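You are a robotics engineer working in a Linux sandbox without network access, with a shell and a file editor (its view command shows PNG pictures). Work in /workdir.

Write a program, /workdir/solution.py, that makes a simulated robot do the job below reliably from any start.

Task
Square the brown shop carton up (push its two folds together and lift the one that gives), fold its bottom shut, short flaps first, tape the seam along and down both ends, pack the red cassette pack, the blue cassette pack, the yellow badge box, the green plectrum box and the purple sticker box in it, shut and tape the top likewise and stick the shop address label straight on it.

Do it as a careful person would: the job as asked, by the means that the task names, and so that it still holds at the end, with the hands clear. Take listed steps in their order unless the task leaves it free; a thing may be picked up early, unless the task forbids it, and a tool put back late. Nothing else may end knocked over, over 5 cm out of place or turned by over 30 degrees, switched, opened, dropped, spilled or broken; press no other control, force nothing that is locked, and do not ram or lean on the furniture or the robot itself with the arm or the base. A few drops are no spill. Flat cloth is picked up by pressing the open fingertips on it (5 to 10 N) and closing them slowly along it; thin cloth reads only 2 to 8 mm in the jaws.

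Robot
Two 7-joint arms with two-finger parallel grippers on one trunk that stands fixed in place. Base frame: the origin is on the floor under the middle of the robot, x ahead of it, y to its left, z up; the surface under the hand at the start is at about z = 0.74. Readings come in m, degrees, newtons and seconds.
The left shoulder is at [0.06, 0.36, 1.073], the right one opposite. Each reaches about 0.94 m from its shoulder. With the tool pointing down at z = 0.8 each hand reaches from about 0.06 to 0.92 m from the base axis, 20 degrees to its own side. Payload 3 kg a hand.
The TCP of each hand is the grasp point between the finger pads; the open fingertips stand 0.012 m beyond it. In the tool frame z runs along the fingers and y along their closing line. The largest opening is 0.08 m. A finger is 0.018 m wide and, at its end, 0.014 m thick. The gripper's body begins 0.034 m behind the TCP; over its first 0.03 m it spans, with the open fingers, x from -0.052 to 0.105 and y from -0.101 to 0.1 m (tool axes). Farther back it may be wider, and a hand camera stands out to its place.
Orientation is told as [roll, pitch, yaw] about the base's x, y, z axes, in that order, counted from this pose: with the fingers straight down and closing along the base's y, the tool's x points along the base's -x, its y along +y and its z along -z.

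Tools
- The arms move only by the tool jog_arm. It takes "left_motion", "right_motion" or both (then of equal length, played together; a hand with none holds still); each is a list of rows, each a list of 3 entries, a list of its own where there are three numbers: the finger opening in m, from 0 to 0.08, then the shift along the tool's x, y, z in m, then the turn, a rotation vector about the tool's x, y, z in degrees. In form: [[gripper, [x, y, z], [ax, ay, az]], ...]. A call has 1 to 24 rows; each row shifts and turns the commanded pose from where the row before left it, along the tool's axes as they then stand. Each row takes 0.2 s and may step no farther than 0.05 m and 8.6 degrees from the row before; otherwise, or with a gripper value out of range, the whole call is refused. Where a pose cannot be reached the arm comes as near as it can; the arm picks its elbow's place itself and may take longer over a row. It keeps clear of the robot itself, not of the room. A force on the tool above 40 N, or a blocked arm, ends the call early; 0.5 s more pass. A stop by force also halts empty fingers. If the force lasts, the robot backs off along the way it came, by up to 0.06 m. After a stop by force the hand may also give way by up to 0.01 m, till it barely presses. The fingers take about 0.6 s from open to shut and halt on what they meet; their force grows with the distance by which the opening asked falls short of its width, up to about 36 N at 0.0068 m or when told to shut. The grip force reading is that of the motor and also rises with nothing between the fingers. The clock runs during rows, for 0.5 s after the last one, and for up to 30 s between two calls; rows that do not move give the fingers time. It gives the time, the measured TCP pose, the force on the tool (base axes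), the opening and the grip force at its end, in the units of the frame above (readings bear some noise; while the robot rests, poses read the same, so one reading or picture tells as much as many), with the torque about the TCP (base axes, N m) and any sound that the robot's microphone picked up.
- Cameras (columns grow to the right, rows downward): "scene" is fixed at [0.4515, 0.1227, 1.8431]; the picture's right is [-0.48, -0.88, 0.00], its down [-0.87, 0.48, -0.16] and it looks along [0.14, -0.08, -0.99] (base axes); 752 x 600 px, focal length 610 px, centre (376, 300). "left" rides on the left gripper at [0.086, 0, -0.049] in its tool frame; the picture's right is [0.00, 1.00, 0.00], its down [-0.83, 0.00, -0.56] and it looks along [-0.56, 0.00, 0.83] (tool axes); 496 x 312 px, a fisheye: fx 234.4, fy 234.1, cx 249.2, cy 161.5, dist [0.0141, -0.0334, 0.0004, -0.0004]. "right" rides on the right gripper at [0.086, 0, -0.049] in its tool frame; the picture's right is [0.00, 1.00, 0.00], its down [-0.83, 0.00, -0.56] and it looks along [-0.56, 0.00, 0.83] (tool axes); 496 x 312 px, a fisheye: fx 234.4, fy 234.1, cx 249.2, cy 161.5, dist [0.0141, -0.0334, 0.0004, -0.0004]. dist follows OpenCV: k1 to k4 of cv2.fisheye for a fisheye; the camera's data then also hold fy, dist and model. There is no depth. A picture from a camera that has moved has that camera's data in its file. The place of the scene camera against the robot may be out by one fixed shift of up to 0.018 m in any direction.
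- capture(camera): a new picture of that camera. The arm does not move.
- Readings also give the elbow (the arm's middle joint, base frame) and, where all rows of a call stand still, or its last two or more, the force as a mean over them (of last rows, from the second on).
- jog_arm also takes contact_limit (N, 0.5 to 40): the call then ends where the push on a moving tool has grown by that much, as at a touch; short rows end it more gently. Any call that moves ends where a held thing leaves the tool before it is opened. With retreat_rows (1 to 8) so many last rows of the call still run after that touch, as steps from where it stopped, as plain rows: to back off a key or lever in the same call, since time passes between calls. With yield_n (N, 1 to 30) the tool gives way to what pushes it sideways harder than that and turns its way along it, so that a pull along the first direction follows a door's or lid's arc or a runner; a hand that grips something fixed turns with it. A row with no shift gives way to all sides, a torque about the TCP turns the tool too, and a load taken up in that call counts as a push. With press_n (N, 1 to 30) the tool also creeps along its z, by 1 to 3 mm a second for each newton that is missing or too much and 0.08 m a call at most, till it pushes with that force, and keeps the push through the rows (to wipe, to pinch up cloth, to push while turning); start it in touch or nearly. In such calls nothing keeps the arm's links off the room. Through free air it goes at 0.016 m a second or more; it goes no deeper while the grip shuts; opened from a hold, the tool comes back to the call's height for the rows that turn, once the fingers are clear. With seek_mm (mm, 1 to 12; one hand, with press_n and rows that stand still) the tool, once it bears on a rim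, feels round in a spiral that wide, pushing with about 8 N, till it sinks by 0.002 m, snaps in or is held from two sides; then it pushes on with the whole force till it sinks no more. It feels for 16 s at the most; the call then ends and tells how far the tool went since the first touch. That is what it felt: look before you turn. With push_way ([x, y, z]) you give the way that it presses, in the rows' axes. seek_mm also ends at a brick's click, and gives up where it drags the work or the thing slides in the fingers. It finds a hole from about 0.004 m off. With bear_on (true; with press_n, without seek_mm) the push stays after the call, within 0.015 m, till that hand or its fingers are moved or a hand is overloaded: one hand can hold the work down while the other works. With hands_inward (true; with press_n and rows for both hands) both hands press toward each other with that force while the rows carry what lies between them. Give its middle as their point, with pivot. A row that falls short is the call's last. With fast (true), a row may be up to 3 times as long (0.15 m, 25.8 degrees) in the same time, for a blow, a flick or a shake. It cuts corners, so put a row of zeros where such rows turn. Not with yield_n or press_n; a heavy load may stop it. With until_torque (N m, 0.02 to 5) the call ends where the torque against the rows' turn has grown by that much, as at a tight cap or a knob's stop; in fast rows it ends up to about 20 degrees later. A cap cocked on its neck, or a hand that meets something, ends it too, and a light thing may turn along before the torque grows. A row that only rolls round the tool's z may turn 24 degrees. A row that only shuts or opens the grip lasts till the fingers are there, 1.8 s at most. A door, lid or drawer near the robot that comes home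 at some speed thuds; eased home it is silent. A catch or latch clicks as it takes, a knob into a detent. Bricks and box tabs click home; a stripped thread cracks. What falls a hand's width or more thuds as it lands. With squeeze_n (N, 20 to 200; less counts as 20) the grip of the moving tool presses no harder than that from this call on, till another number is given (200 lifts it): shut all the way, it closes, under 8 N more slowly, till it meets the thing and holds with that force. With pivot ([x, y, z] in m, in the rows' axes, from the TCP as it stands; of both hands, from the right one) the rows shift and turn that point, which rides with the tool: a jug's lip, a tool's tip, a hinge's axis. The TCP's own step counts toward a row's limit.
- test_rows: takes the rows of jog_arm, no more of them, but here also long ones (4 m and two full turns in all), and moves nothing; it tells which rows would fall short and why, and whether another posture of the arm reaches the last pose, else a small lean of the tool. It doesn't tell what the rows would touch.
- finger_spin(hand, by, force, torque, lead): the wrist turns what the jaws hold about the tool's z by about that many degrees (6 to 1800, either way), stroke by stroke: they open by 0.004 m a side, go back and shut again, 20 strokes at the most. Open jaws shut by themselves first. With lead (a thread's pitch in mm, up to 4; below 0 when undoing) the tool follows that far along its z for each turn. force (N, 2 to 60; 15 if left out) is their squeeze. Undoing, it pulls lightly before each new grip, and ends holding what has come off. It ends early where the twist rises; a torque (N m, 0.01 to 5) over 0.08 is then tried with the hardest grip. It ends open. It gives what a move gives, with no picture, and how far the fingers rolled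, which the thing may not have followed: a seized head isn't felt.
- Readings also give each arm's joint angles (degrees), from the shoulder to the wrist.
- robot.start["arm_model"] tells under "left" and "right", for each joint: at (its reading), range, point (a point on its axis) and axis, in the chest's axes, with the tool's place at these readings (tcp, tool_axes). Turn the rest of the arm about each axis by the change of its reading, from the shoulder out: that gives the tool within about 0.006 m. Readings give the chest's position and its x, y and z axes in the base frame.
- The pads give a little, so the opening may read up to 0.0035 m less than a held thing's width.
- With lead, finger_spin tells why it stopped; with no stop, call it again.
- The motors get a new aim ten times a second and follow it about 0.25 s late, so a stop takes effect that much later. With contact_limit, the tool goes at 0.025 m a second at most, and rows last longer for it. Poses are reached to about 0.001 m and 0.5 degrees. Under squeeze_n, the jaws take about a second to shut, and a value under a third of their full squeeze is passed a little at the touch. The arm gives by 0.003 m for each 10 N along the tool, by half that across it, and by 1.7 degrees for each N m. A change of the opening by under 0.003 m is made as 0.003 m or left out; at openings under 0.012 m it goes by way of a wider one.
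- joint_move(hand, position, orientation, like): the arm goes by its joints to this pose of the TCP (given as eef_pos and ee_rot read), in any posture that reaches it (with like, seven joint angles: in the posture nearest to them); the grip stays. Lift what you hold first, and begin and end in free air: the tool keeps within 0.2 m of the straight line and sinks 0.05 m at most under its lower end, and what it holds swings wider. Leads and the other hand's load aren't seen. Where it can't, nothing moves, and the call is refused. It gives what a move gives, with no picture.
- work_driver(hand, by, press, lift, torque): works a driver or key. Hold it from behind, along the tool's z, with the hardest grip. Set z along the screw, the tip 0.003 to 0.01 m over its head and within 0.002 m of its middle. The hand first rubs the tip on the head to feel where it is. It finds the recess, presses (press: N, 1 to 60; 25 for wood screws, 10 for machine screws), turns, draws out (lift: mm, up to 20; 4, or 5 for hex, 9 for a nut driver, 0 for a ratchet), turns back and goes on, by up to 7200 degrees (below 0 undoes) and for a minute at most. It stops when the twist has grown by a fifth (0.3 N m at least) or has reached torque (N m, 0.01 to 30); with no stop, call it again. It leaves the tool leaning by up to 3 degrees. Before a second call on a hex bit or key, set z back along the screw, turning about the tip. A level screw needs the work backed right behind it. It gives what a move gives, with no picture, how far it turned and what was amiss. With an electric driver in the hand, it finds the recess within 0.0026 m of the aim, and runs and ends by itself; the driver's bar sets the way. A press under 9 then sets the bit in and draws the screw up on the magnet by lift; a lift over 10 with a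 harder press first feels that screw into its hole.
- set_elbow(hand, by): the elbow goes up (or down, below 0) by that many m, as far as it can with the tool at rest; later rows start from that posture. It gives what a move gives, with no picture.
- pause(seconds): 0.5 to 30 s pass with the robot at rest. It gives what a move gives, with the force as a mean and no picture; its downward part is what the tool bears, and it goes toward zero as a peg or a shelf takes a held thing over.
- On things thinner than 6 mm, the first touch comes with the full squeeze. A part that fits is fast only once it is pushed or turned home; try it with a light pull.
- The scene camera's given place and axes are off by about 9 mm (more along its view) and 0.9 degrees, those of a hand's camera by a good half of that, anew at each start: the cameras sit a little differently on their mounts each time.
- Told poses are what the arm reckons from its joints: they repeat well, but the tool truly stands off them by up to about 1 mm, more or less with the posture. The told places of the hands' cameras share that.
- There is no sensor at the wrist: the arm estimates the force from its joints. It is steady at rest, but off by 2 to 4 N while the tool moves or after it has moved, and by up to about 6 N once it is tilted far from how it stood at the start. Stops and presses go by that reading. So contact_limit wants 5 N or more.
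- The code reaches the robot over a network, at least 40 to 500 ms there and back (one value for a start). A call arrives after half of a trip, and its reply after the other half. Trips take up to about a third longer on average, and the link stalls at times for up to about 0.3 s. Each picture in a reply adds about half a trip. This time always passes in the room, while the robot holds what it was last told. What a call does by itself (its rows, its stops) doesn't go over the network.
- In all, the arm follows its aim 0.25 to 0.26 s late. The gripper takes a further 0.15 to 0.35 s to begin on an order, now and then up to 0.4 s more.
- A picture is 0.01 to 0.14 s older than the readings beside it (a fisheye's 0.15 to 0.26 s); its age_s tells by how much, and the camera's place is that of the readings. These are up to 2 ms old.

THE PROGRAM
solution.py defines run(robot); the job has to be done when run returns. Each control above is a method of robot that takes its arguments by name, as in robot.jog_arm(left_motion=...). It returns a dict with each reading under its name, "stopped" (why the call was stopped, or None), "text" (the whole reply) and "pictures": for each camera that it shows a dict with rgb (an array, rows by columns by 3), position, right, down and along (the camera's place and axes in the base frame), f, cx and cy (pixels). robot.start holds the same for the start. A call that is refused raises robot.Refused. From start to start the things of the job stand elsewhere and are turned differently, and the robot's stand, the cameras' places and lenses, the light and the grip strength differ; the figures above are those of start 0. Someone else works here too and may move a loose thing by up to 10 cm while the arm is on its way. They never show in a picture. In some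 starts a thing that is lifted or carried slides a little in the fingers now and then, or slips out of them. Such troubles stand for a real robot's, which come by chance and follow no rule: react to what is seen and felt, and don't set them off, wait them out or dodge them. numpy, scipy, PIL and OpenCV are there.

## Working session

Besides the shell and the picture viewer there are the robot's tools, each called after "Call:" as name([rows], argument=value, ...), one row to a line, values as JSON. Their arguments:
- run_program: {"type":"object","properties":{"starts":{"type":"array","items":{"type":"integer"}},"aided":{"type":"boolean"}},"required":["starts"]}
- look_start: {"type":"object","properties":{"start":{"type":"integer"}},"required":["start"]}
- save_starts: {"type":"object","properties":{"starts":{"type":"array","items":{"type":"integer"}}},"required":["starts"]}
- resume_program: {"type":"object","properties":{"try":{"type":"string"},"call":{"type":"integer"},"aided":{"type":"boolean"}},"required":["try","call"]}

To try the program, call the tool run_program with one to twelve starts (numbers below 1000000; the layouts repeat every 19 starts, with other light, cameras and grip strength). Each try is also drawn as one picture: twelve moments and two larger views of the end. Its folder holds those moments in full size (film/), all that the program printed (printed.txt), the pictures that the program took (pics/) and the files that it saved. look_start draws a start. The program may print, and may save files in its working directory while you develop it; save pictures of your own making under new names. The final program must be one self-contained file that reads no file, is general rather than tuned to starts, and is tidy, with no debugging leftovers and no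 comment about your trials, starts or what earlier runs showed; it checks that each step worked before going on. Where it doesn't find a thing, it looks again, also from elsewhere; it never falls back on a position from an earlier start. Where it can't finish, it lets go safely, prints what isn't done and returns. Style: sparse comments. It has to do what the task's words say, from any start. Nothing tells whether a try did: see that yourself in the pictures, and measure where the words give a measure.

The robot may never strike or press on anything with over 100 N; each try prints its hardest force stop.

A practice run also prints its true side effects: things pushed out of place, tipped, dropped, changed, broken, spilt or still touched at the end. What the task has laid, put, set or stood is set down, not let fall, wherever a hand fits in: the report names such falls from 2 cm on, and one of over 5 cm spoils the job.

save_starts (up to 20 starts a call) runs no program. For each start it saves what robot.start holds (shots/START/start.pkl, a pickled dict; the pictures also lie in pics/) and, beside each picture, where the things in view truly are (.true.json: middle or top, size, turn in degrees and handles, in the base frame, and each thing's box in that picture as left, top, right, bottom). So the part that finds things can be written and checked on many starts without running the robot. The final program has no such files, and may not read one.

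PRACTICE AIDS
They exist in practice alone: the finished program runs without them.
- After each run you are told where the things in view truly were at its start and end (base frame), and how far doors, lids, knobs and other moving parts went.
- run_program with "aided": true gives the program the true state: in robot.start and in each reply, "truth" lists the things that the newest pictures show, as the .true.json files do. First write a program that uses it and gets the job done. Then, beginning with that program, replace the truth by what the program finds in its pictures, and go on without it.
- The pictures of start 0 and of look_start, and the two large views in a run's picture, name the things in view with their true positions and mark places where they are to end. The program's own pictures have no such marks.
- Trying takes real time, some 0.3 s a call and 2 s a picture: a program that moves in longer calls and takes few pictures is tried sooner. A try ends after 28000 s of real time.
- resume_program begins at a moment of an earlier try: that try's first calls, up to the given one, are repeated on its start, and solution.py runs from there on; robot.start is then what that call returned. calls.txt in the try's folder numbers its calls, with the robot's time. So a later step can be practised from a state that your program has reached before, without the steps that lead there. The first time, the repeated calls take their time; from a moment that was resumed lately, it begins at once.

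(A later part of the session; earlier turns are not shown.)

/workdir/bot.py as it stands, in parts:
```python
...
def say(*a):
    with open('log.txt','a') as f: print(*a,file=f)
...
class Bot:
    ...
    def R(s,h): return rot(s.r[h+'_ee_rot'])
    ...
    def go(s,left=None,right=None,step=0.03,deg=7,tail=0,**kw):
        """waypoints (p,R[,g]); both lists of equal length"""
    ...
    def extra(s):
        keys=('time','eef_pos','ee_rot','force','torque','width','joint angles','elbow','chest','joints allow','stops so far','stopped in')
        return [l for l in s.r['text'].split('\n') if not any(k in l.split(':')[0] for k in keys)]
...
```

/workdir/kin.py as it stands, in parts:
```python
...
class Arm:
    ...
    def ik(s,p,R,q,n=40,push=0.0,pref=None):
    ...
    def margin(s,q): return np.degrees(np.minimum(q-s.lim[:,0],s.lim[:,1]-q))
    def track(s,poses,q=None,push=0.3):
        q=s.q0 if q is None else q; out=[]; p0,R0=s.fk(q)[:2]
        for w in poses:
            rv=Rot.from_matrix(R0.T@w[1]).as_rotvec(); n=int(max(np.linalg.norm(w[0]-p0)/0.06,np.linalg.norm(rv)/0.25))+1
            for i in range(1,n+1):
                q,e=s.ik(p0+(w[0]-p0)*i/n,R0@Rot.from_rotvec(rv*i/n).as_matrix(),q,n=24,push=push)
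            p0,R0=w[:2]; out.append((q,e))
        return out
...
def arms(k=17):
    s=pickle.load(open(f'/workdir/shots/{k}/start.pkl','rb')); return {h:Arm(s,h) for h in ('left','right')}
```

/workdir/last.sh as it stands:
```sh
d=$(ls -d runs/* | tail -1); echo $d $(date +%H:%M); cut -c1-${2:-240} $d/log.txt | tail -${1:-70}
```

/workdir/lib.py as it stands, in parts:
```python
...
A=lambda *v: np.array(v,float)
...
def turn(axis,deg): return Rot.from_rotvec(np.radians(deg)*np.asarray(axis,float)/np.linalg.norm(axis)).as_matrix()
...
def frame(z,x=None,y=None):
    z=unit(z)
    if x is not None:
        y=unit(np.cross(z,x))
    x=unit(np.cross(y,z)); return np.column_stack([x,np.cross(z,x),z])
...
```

View /workdir/v/a.png

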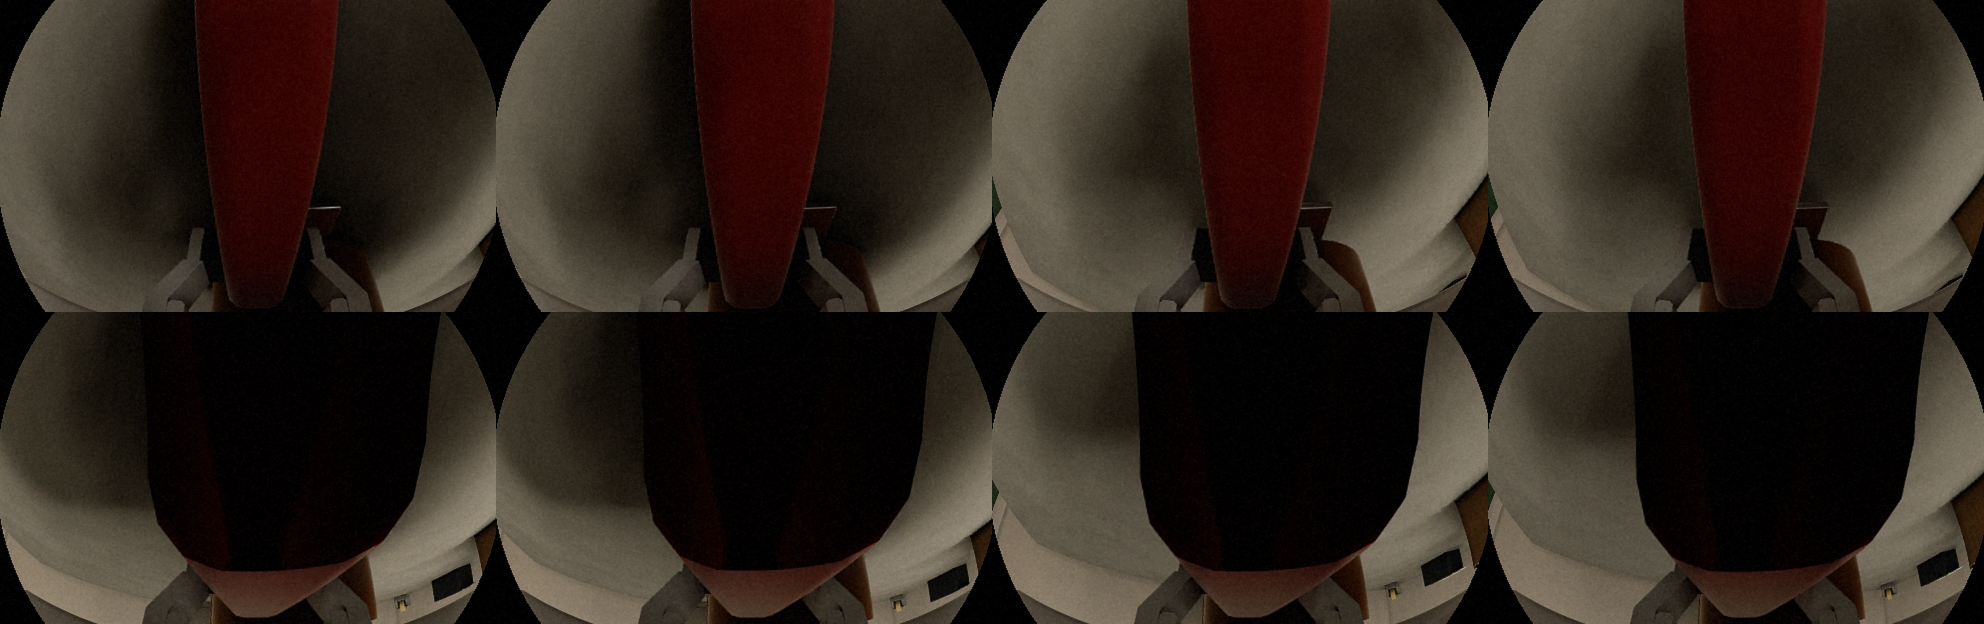

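```bash
cd /workdir; cat > solution.py <<'E'
import sys; sys.path.insert(0,'/workdir')
from ex import *
def run(robot):
    b=Bot(robot); b.g={'left':0.028,'right':0.08}; b.cmd['left']=(b.cmd['left'][0]-0.006*Z,b.cmd['left'][1])
    a=np.radians(29); s=A(np.cos(a),np.sin(a),0); l=np.cross(Z,s); c=A(0.622,-0.436,0.74)
    G=c-0.034*s-0.017*l+0.029*Z; R=frame(-Z,x=-s)
    def f(t): say(t,b.r['right_grip_force'],b.r['right_width'],b.r['time'],b.extra())
    b.go(right=[(G+0.1*Z,R,0.04),(G,R)],squeeze_n=200); f('approach200')
    b.go(right=(G,R,0.0),tail=6); f('shut'); b.go(right=(G,R),tail=6); f('wait')
    for q in (100,200,30,20,200):
        b.go(right=(G,R,0.04),tail=3); b.go(right=(G,R,0.0),tail=6,squeeze_n=q); f(f'shut{q}'); b.go(right=(G,R),tail=6); f('wait')
    b.go(right=(G,R,0.04),tail=3); b.go(right=(G,R,0.0),tail=6); f(f'shut'); b.go(right=(G,R),tail=6); f('wait')
E
cat > t1.py <<'E'
from kin import *
import sys
a=arms()['right']
def pose(c,u,s,h,phi,pit):
    t=np.radians(phi); R=frame(np.cross(Z,u),x=Z*np.cos(t)-u*np.sin(t)); p=c+s*u+h*Z-R@A(-0.1755,-0.0335,0.003)
    return p,R@turn(Y,-pit)
print(pose(A(0,0,0),-Y,0,0,0,18)[1].round(2))
for pit in (0,18):
  for yaw in (-90,-97):
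    for cx in (0.42,0.45,0.5,0.58):
        o=''
        for cy in (-0.14,-0.08,-0.02,0.04):
            for cz in (0.869,0.79):
                c=A(cx,cy,cz); u=turn(Z,yaw)@X; P=[pose(c,u,*k,pit) for k in [(0.14,0.1,8),(0.14,0,8),(0.12,0.06,8),(0.045,0.06,8),(-0.1,0.06,55),(-0.12,0,70),(-0.16,0.1,45)]]
                q,e=a.ik(*P[0],np.radians([20,-42,3,164,-146,37,-34]),push=0.3)
                T=a.track(P,q); m=min(a.margin(q).min() for q,e in T); o+=' %3.0f/%-3.0f'%(m,1000*max(e for q,e in T))
            o+='|'
        print(pit,yaw,cx,o)
E
python3 t1.py
```

```text
[[ 0.31  0.    0.95]
 [ 0.   -1.    0.  ]
 [ 0.95  0.   -0.31]]
0 -90 0.42    0/83    0/56 |   0/10    0/9  |   4/0     4/0  |  10/0    10/0  |
0 -90 0.45    0/31    0/35 |   2/0     1/0  |   7/0     7/0  |  13/0    13/0  |
0 -90 0.5    0/0     1/0  |   9/0     8/0  |  13/0    13/0  |  19/0    20/0  |
0 -90 0.58    0/17    0/20 |   8/0     6/0  |  17/0    15/0  |  25/0    22/0  |
0 -97 0.42    0/98    0/38 |   0/0     0/17 |   4/0     3/0  |  11/0    11/0  |
0 -97 0.45    0/27    0/21 |   2/0     2/0  |   7/0     7/0  |  14/0    14/0  |
0 -97 0.5    4/0     3/0  |   8/0     8/0  |  13/0    13/0  |  19/0    19/0  |
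0 -97 0.58   10/0     9/0  |  20/0    18/0  |  24/0    24/0  |  28/0    10/0  |
18 -90 0.42    1/0     0/25 |   5/0     3/0  |   8/0     7/0  |  14/0    14/0  |
18 -90 0.45    5/0     2/0  |   8/0     6/0  |  12/0    11/0  |  17/0    17/0  |
18 -90 0.5   13/0     7/0  |  16/0    14/0  |  19/0    18/0  |  24/0    23/0  |
18 -90 0.58   10/0     3/0  |  21/0    14/0  |  31/0    25/0  |  17/0     0/586|
18 -97 0.42    0/281   0/321|   1/0     1/0  |   6/0     6/0  |  13/0    13/0  |
18 -97 0.45    4/0     1/0  |   6/0     5/0  |  10/0    10/0  |  17/0    11/3  |
18 -97 0.5   10/0     8/0  |  13/0    12/0  |  17/0    17/0  |   0/834   0/20 |
18 -97 0.58   23/0    16/0  |  26/0    25/0  |  29/0    17/0  |   4/46    0/54 |
```

Call:
resume_program(try="064_start17", call=286, aided=true)

```text
start 17: the program ran to its end; ended at 642 s after 21 calls; force stops 0; side effects: shop carton back top is still touched; shop carton front top is still touched; shop gun is still touched; picture: runs/067_start17/film.png
truly, at the start (base frame, m): brown shop carton middle [0.472, 0.066, 0.742], turned -92.0 degrees; red cassette pack middle [0.381, 0.33, 0.775], turned -93.0 degrees; brown shop carton inside top [0.43, 0.068, 0.823], turned -92.0 degrees; blue cassette pack middle [0.549, 0.438, 0.775], turned 129.0 degrees; yellow badge box middle [0.57, 0.323, 0.757], turned 136.0 degrees; green plectrum box middle [0.79, -0.01, 0.753], turned 125.0 degrees; purple sticker box middle [0.768, -0.171, 0.755], turned -30.0 degrees; shop address label middle [0.677, 0.302, 0.815], turned -74.0 degrees; brown shop carton back top flap middle [0.555, -0.097, 0.751], turned to 0.0 degrees (shut 90.0, open 0.0); brown shop carton back wall middle [0.466, -0.094,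 0.751], turned to 178.0 degrees (shut 90.0, open 0.0); brown shop carton right top flap middle [0.55, -0.127, 0.745], turned to -0.0 degrees (shut 90.0, open 0.0); brown shop carton right wall middle [0.465, -0.124, 0.745], turned to 2.0 degrees (shut 90.0, open 0.0); brown shop carton front top flap middle [0.561, 0.063, 0.742], turned to 0.0 degrees (shut 90.0, open 0.0); brown shop carton left top flap middle [0.558, 0.093, 0.748], turned to 0.0 degrees (shut 90.0, open 0.0); brown shop carton left wall middle [0.473, 0.096, 0.748], turned to 2.0 degrees (shut 90.0, open 0.0); brown shop carton back bottom flap middle [0.377, -0.09, 0.751], turned to 0.0 degrees (shut 90.0, open 0.0)
truly, at the end (base frame, m): brown shop carton middle [0.549, -0.073, 0.79], turned -90.0 degrees; red cassette pack middle [0.464, -0.154, 0.782], turned -4.0 degrees; shop address label middle [0.677, 0.302, 0.815], turned -74.0 degrees; brown shop carton left top flap middle [0.468, -0.005, 0.834], turned to 90.0 degrees (shut 90.0, open 0.0); red tape gun middle [0.623, -0.434, 0.769], turned 29.0 degrees; brown shop carton left wall middle [0.467, 0.036, 0.79], turned to 88.0 degrees (shut 90.0, open 0.0); brown shop carton front top flap middle [0.508, -0.073, 0.838], turned to 90.3 degrees (shut 90.0, open 0.0); brown shop carton back top flap middle [0.426, -0.079, 0.838], turned to 90.3 degrees (shut 90.0, open 0.0); brown shop carton back wall middle [0.385, -0.079, 0.79], turned to 92.0 degrees (shut 90.0, open 0.0); brown shop carton front bottom flap middle [0.508, -0.073, 0.742], turned to 90.0 degrees (shut 90.0, open 0.0); brown shop carton right top flap middle [0.466, -0.147, 0.834], turned to 90.0 degrees (shut 90.0, open 0.0); brown shop carton right wall middle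 [0.467, -0.188, 0.79], turned to 88.0 degrees (shut 90.0, open 0.0); label feeder middle [0.702, 0.31, 0.777], turned -74.0 degrees
truly, parts that move: brown shop carton back top flap turns from 90 (shut) to 0 (open) degrees: 0 at the start, 0 to 90.3 on the way, 90.3 at the end; brown shop carton back wall turns from 90 (shut) to 0 (open) degrees: 178 at the start, 92 to 178 on the way, 92 at the end; brown shop carton right top flap turns from 90 (shut) to 0 (open) degrees: -0 at the start, -0 to 90 on the way, 90 at the end; brown shop carton right wall turns from 90 (shut) to 0 (open) degrees: 2 at the start, 2 to 88 on the way, 88 at the end; brown shop carton front top flap turns from 90 (shut) to 0 (open) degrees: 0 at the start, 0 to 90.3 on the way, 90.3 at the end; brown shop carton left top flap turns from 90 (shut) to 0 (open) degrees: 0 at the start, 0 to 90 on the way, 90 at the end; brown shop carton left wall turns from 90 (shut) to 0 (open) degrees: 2 at the start, 2 to 88 on the way, 88 at the end; brown shop carton back bottom flap turns from 90 (shut) to 0 (open) degrees: 0 at the start, 0 to 0 on the way, 0 at the end
```

```bash
cd /workdir; ./last.sh 90 250
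```

```text
runs/067_start17 01:32
approach200 0.1 0.0398 599.7 []
shut 21.9 0.0221 602.1 []
wait 22.2 0.0221 604.1 []
shut100 22.0 0.0221 608.3 []
wait 22.0 0.0221 610.3 []
shut200 22.2 0.0221 614.5 []
wait 22.7 0.0221 616.5 []
shut30 21.8 0.0221 620.9 []
wait 21.7 0.0221 622.9 []
shut20 22.5 0.0221 627.3 []
wait 22.1 0.0221 629.3 []
shut200 21.7 0.0221 633.5 []
wait 22.0 0.0221 635.5 []
shut 22.4 0.0221 639.5 []
wait 22.1 0.0221 641.5 []
```

```bash
cd /workdir; cat > solution.py <<'E'
import sys; sys.path.insert(0,'/workdir')
from ex import *
def run(robot):
    b=Bot(robot)
    a=np.radians(29); s=A(np.cos(a),np.sin(a),0); l=np.cross(Z,s); c=A(0.621,-0.437,0.74)
    G=c-0.034*s-0.017*l+0.029*Z; R=frame(-Z,x=-s)
    def f(t): say(t,b.r['right_grip_force'],b.r['right_width'],b.r['time'],b.extra())
    b.go(right=[(G+0.15*Z,R,0.04),(G,R)])
    b.go(right=(G,R,0.0),tail=6); f('shut')
    for w in (0.02,0.018,0.016):
        b.go(right=(G,R,0.04),tail=3); b.go(right=(G,R,w),tail=8); f(f'w{w}')
    for q in (20,200,100,None):
        b.go(right=(G,R,0.04),tail=3); b.go(right=(G,R,0.0),tail=8,**({'squeeze_n':q} if q else {})); f(f'shut{q}')
    b.go(right=(G,R,0.04),tail=3)
E
```

```text
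(no output)
```

Call:
run_program(starts=[17], aided=true)

```text
start 17: the program ran to its end; ended at 42 s after 17 calls; force stops 0; side effects: none; picture: runs/068_start17/film.png
truly, at the start (base frame, m): brown shop carton middle [0.472, 0.066, 0.742], turned -92.0 degrees; red cassette pack middle [0.381, 0.33, 0.775], turned -93.0 degrees; brown shop carton inside top [0.43, 0.068, 0.823], turned -92.0 degrees; blue cassette pack middle [0.549, 0.438, 0.775], turned 129.0 degrees; yellow badge box middle [0.57, 0.323, 0.757], turned 136.0 degrees; green plectrum box middle [0.79, -0.01, 0.753], turned 125.0 degrees; purple sticker box middle [0.768, -0.171, 0.755], turned -30.0 degrees; shop address label middle [0.677, 0.302, 0.815], turned -74.0 degrees; brown shop carton back top flap middle [0.555, -0.097, 0.751], turned to 0.0 degrees (shut 90.0, open 0.0); brown shop carton back wall middle [0.466, -0.094, 0.751], turned to 178.0 degrees (shut 90.0, open 0.0); brown shop carton right top flap middle [0.55, -0.127, 0.745], turned to -0.0 degrees (shut 90.0, open 0.0); brown shop carton right wall middle [0.465, -0.124, 0.745], turned to 2.0 degrees (shut 90.0, open 0.0); brown shop carton front top flap middle [0.561, 0.063, 0.742], turned to 0.0 degrees (shut 90.0, open 0.0); brown shop carton left top flap middle [0.558, 0.093, 0.748], turned to 0.0 degrees (shut 90.0, open 0.0); brown shop carton left wall middle [0.473, 0.096, 0.748], turned to 2.0 degrees (shut 90.0, open 0.0); brown shop carton back bottom flap middle [0.377, -0.09, 0.751], turned to 0.0 degrees (shut 90.0, open 0.0)
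truly, at the end (base frame, m): brown shop carton middle [0.472, 0.066, 0.742], turned -92.0 degrees; red cassette pack middle [0.381, 0.33, 0.775], turned -93.0 degrees; brown shop carton inside top [0.43, 0.068, 0.823], turned -92.0 degrees; blue cassette pack middle [0.549, 0.438, 0.775], turned 129.0 degrees; yellow badge box middle [0.57, 0.323, 0.757], turned 136.0 degrees; green plectrum box middle [0.79, -0.01, 0.753], turned 125.0 degrees; purple sticker box middle [0.768, -0.171, 0.755], turned -30.0 degrees; shop address label middle [0.677, 0.302, 0.815], turned -74.0 degrees; red tape gun middle [0.621, -0.436, 0.769], turned 29.0 degrees; brown shop carton right top flap middle [0.55, -0.127, 0.745], turned to -0.0 degrees (shut 90.0, open 0.0); brown shop carton left wall middle [0.473, 0.096, 0.748], turned to 2.0 degrees (shut 90.0, open 0.0); brown shop carton left bottom flap middle [0.388, 0.099, 0.748], turned to 0.0 degrees (shut 90.0, open 0.0); brown shop carton right wall middle [0.465, -0.124, 0.745], turned to 2.0 degrees (shut 90.0, open 0.0); brown shop carton back top flap middle [0.555, -0.097, 0.751], turned to 0.0 degrees (shut 90.0, open 0.0); label feeder middle [0.702, 0.31, 0.777], turned -74.0 degrees; brown shop carton left top flap middle [0.558, 0.093, 0.748], turned to 0.0 degrees (shut 90.0, open 0.0)
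truly, parts that move: brown shop carton back top flap turns from 90 (shut) to 0 (open) degrees: 0 at the start, 0 to 0 on the way, 0 at the end; brown shop carton back wall turns from 90 (shut) to 0 (open) degrees: 178 at the start, 178 to 178 on the way, 178 at the end; brown shop carton right top flap turns from 90 (shut) to 0 (open) degrees: -0 at the start, -0 to -0 on the way, -0 at the end; brown shop carton right wall turns from 90 (shut) to 0 (open) degrees: 2 at the start, 2 to 2 on the way, 2 at the end; brown shop carton front top flap turns from 90 (shut) to 0 (open) degrees: 0 at the start, 0 to 0 on the way, 0 at the end; brown shop carton left top flap turns from 90 (shut) to 0 (open) degrees: 0 at the start, 0 to 0 on the way, 0 at the end; brown shop carton left wall turns from 90 (shut) to 0 (open) degrees: 2 at the start, 2 to 2 on the way, 2 at the end; brown shop carton back bottom flap turns from 90 (shut) to 0 (open) degrees: 0 at the start, 0 to 0 on the way, 0 at the end
```

```bash
cd /workdir; ./last.sh 90 250
```

```text
runs/068_start17 01:34
shut 21.8 0.0221 7.2 []
w0.02 4.4 0.0221 12.0 []
w0.018 8.6 0.0221 16.6 []
w0.016 13.3 0.0221 21.2 []
shut20 22.4 0.0221 25.8 []
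shut200 22.0 0.0221 30.6 []
shut100 21.9 0.0221 35.4 []
shutNone 21.8 0.0221 39.9 []
```

```bash
cd /workdir; grep -l grip_force runs/*/solution.py; for r in 011 012 013 014 016 017; do echo == $r; ls -d runs/${r}*; grep -n -i "grip" runs/${r}*/solution.py | cut -c1-220; head -12 runs/${r}*/log.txt | cut -c1-200; done 2>/dev/null
```

```text
runs/009_start4/solution.py
runs/010_start18/solution.py
runs/059_start17/solution.py
runs/066_start17/solution.py
runs/067_start17/solution.py
runs/068_start17/solution.py
== 011
runs/011_start17
[ 0.  0. -1.] [-0.01744975 -0.49969541 -0.8660254 ] [-0.0197901  -0.56671443 -0.82367658]
9.8 squeeze |L 476,185,752 F0,27,4 w30 |R 462,-212,754 F-3,-29,4 w30 | BT0 BW178 FB0 FT0 LB0 LT0 LW2 RB-0 in[0.43, 0.068, 0.824] -92.0
12.2 th24 |L 476,173,752 F-2,6,0 w30 |R 462,-212,812 F-0,-5,0 w30 | BB0 BW156 FB0 FT0 LB0 LT0 LW24 RB-0 in[0.429, 0.055, 0.824] -92.0
14.8 th55 |L 474,122,754 F-2,5,1 w30 |R 462,-212,881 F-3,-7,4 w30 | BB0 BT0 BW124 FB0 LB0 LT0 LW56 RB-0 in[0.428, -0.001, 0.826] -92.0
   STOP stopped in row 4 (left hand): the force on the tool passed its limit at 40 N (the readings are from after the 
16.1 th75 |L 474,109,755 F-1,2,1 w30 |R 462,-213,890 F-0,-2,-1 w30 | BB0 BT0 BW119 FB0 LB0 LT0 LW61 RB-0 in[0.427, -0.014, 0.826] -92.0
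17.5 left away |L 474,137,764 F-1,0,3 w30 |R 463,-202,902 F-1,-1,-2 w30 | BB0 BT0 BW167 FB1 FT1 LB0 LT0 LW13 in[0.423, 0.011, 0.823] -95.0
23.9 th110 |R 465,-120,894 F-0,-1,-1 w30 | BB0 BT0 BW167 FT1 LW13 RB-0 RT-0 RW13 in[0.423, 0.011, 0.823] -95.0
27.1 back80 |R 463,-202,902 F-0,0,-0 w30 | BB0 BT0 BW167 LB0 LW13 RB-0 RT-0 RW13 in[0.423, 0.011, 0.823] -95.0
32.1 th125 |R 467,-83,874 F-0,0,-1 w30 | BB0 BT0 BW167 FT1 LW13 RB-0 RT-0 RW13 in[0.423, 0.011, 0.823] -95.0
36.5 back80 |R 463,-202,903 F-1,-0,-1 w30 | BB0 BT0 BW167 LB0 LW13 RB-0 RT-0 RW13 in[0.423, 0.011, 0.823] -95.0
42.1 th135 |R 467,-62,855 F-0,1,0 w30 | BB0 BT0 BW167 FB1 FT1 LT0 LW13 RW13 in[0.423, 0.011, 0.823] -95.0
== 012
runs/012_start17
[ 0.  0. -1.] [-0.01744975 -0.49969541 -0.8660254 ] [-0.0197901  -0.56671443 -0.82367658]
8.9 squeeze |L 476,185,753 F0,24,5 w30 |R 462,-212,754 F-3,-28,4 w30 | BB0 BT0 BW178 FB0 LB0 LT0 LW2 RB-0 in[0.43, 0.068, 0.823] -92.0
11.3 th24 |L 475,173,754 F0,5,0 w30 |R 461,-213,812 F0,-6,0 w30 | BT0 BW156 FB0 FT0 LB0 LT0 LW24 RB-0 in[0.429, 0.055, 0.824] -92.0
14.0 th55 |L 473,122,760 F-0,6,1 w30 |R 463,-212,880 F-2,-5,3 w30 | BB0 BT0 BW124 FB0 LB0 LT0 LW56 RB-0 in[0.427, -0.001, 0.828] -92.0
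15.1 th60 |L 473,112,761 F-0,3,0 w30 |R 463,-212,888 F-2,-7,6 w30 | BB0 BT0 BW119 FB0 LB0 LT0 LW61 RB-0 in[0.427, -0.013, 0.829] -92.0
16.1 th65 |L 473,101,762 F-2,5,1 w30 |R 462,-213,894 F-1,-7,5 w30 | BB0 BT0 BW114 FB0 LB0 LT0 LW66 RB-0 in[0.426, -0.025, 0.83] -92.0
17.1 th70 |L 472,89,763 F-1,9,1 w30 |R 463,-213,899 F-2,-7,9 w30 | BB0 BT0 BW109 FB0 LB0 LT0 LW71 RB-0 in[0.426, -0.038, 0.831] -92.0
18.1 th75 |L 473,77,764 F-3,10,2 w30 |R 463,-214,904 F-3,-7,13 w30 | BB0 BT0 BW104 FT0 LB0 LT0 LW76 RB-0 in[0.426, -0.051, 0.832] -92.0
19.4 left away |L 473,103,773 F-1,1,1 w30 |R 462,-203,902 F-1,-1,0 w30 | BB0 BT0 BW109 FB0 LB0 LT0 LW71 RB-0 in[0.426, -0.027, 0.837] -92.0
26.5 th110 |R 465,-120,893 F0,0,-1 w30 | BB0 BT0 BW162 FB0 LW18 RB-0 RT0 RW18 in[0.426, 0.003, 0.823] -91.0
29.7 back80 |R 463,-202,902 F0,1,-2 w30 | BB0 BT0 BW162 LT0 LW18 RB-0 RT0 RW18 in[0.426, 0.003, 0.823] -91.0
34.7 th125 |R 467,-83,873 F-1,0,-2 w30 | BB0 BT0 BW162 LB0 LW18 RB-0 RT0 RW18 in[0.426, 0.003, 0.823] -91.0
== 013
runs/013_start17
[ 0.  0. -1.] [-0.01607619 -0.46036184 -0.88758579] [-0.02424323 -0.6942352  -0.7193398 ]
9.2 squeeze |L 476,185,752 F-1,27,3 w30 |R 462,-212,753 F-2,-29,2 w30 | BT0 BW178 FB0 FT0 LB0 LT0 LW2 RB-0 in[0.43, 0.068, 0.824] -92.0
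11.6 th24 |L 476,173,754 F0,9,-0 w30 |R 462,-211,814 F-0,-8,2 w30 | BB0 BT0 BW155 FT0 LB0 LT0 LW25 RB-0 in[0.429, 0.054, 0.825] -92.0
14.2 th55 |L 474,121,755 F-1,3,-0 w30 |R 462,-209,884 F-2,-4,2 w30 | BB0 BT0 BW123 FT0 LB0 LT0 LW57 RB-0 in[0.427, -0.002, 0.827] -92.0
15.6 th65 |L 473,98,757 F-1,2,1 w30 |R 462,-208,898 F-2,-2,-2 w30 | BB0 BT0 BW112 FT0 LB0 LT0 LW68 RB-0 in[0.426, -0.026, 0.828] -92.0
17.0 th75 |L 472,74,758 F-3,4,1 w30 |R 462,-207,909 F-2,-3,1 w30 | BB0 BT0 BW102 FT0 LB0 LT0 LW78 RB-0 in[0.425, -0.052, 0.829] -92.0
18.4 th84 |L 472,52,758 F-1,9,-1 w30 |R 463,-207,917 F-2,-5,11 w30 | BB0 BT0 BW96 FT0 LB0 LT0 LW84 RB-0 in[0.425, -0.074, 0.83] -92.0
19.8 left away |L 472,79,759 F-3,1,2 w30 |R 463,-202,917 F-4,-5,17 w30 | BB0 BT0 BW98 FB0 LB0 LT0 LW82 RB-0 in[0.425, -0.068, 0.823] -92.0
== 014
runs/014_start17
[ 0.  0. -1.] [-0.01607619 -0.46036184 -0.88758579] [-0.02424323 -0.6942352  -0.7193398 ]
8.9 squeeze |L 476,185,753 F1,25,3 w30 |R 462,-212,754 F-3,-28,5 w31 | BT0 BW178 FB0 FT0 LB0 LT0 LW2 RB-0 in[0.429, 0.068, 0.824] -92.0
11.3 th24 |L 475,173,755 F0,6,-0 w30 |R 462,-212,813 F-0,-7,1 w30 | BT0 BW156 FB0 FT0 LB0 LT0 LW24 RB-0 in[0.429, 0.055, 0.824] -92.0
14.0 th55 |L 473,121,757 F-1,2,1 w30 |R 463,-210,883 F-2,-2,-1 w30 | BB0 BT0 BW123 FT0 LB0 LT0 LW57 RB-0 in[0.427, -0.002, 0.826] -92.0
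15.4 th65 |L 473,98,758 F-1,2,1 w30 |R 463,-210,898 F-1,-2,-2 w30 | BB0 BT0 BW113 FT0 LB0 LT0 LW67 RB-0 in[0.426, -0.026, 0.828] -92.0
16.9 th75 |L 472,74,758 F-1,3,0 w30 |R 463,-208,908 F-2,-2,-0 w30 | BB0 BT0 BW103 FT0 LB0 LT0 LW77 RB-0 in[0.425, -0.052, 0.829] -92.0
18.2 th84 |L 471,52,758 F-3,4,-1 w30 |R 463,-208,916 F-2,-4,7 w30 | BB0 BT0 BW95 FT0 LB0 LT0 LW85 RB-0 in[0.425, -0.075, 0.829] -92.0
20.4 left away |L 473,79,758 F-1,1,1 w30 |R 463,-204,915 F-3,-4,10 w30 | BB0 BT0 BW98 FT0 LB0 LT0 LW82 RB-0 in[0.425, -0.068, 0.823] -92.0
25.1 th100 |R 465,-162,914 F-1,1,12 w30 | BB0 BT0 BW83 LT0 LW97 RB-0 RT-0 RW97 in[0.425, -0.067, 0.823] -92.0
27.1 back80 |R 462,-206,913 F0,0,-1 w30 | BB0 BT0 BW125 LB0 LW55 RB-0 RT-0 RW55 in[0.427, -0.036, 0.823] -92.0
29.7 th110 |R 465,-137,902 F0,0,-2 w30 | BB0 BT0 BW145 LT0 LW35 RB-0 RT-0 RW35 in[0.427, -0.036, 0.823] -92.0
32.5 back80 |R 462,-206,913 F-0,1,-0 w30 | BB0 BT0 BW145 LB0 LW35 RB-0 RT-0 RW35 in[0.427, -0.036, 0.823] -92.0
== 016
runs/016_start17
8:    b.go(right=[(G+0.1*Z,R,0.04),(G,R)]); b.go(right=(G,R,0.0),tail=8); b.log('grip',['right'],False)
{'name': 'red tape gun', 'centre': [0.621, -0.437, 0.769], 'size': [0.307, 0.125, 0.058], 'yaw': 29.0, 'tilt': 0, 'foot_top_z': [0.74, 0.798], 'handles': [[0.548, -0.498, 0.769]]}
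9.9 grip |R 600,-469,770 F-1,-0,0 w22
13.1 up |R 599,-469,1018 F-1,0,-4 w22
[ 0.16973688  0.05578433 -0.003     ] [0.16973688 0.05578433 0.        ]
19.9 vert |R 694,-334,1027 F1,-1,-2 w22
{'name': 'red tape gun', 'centre': [0.711, -0.333, 0.994], 'size': [0.307, 0.125, 0.058], 'yaw': 78.0, 'tilt': 90, 'foot_top_z': [0.84, 1.147], 'handles': [[0.694, -0.334, 1.087]]}
25.4 near |R 694,-334,940 F1,-0,-2 w22
26.7 dz0.004 |R 694,-334,932 F2,-1,-2 w22
27.9 dz0.0 |R 694,-334,928 F2,-1,-2 w22
29.1 dz-0.002 |R 694,-333,928 F2,-0,5 w22
31.1 run1 |R 669,-333,927 F2,0,6 w22
[-0.08, -0.13, 0.41] {'name': 'red tape gun', 'centre': [0.686, -0.332, 0.894], 'size': [0.307, 0.125, 0.058], 'yaw': 105.0, 'tilt': 90, 'foot_top_z': [0.74, 1.047], 'handles': [[0.669, -0.333, 0.987]
== 017
runs/017_start17
8:    b.go(right=[(G+0.1*Z,R,0.04),(G,R)]); b.go(right=(G,R,0.0),tail=8); b.log('grip',['right'],False)
{'name': 'red tape gun', 'centre': [0.621, -0.437, 0.769], 'size': [0.307, 0.125, 0.058], 'yaw': 29.0, 'tilt': 0, 'foot_top_z': [0.74, 0.798], 'handles': [[0.548, -0.498, 0.769]]}
9.9 grip |R 600,-469,770 F-1,-1,1 w22
13.1 up |R 600,-469,1018 F-1,0,-5 w22
19.9 vert |R 614,-104,1039 F1,-1,-2 w22
23.7 hold |L 470,120,761 F-5,2,22 w0 |R 614,-104,1040 F1,-1,-3 w22
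25.3 near |R 614,-104,952 F2,-1,-3 w22
26.5 dz0.004 |R 614,-104,944 F2,-1,-2 w22
27.7 dz0.0 |R 614,-104,941 F2,-0,-2 w22
28.9 dz-0.003 |R 614,-103,940 F3,0,6 w22
30.7 run1 |R 590,-103,940 F4,0,4 w22
[0.0, -0.18, 0.67]
32.5 run2 |R 565,-103,940 F4,-0,8 w22
```

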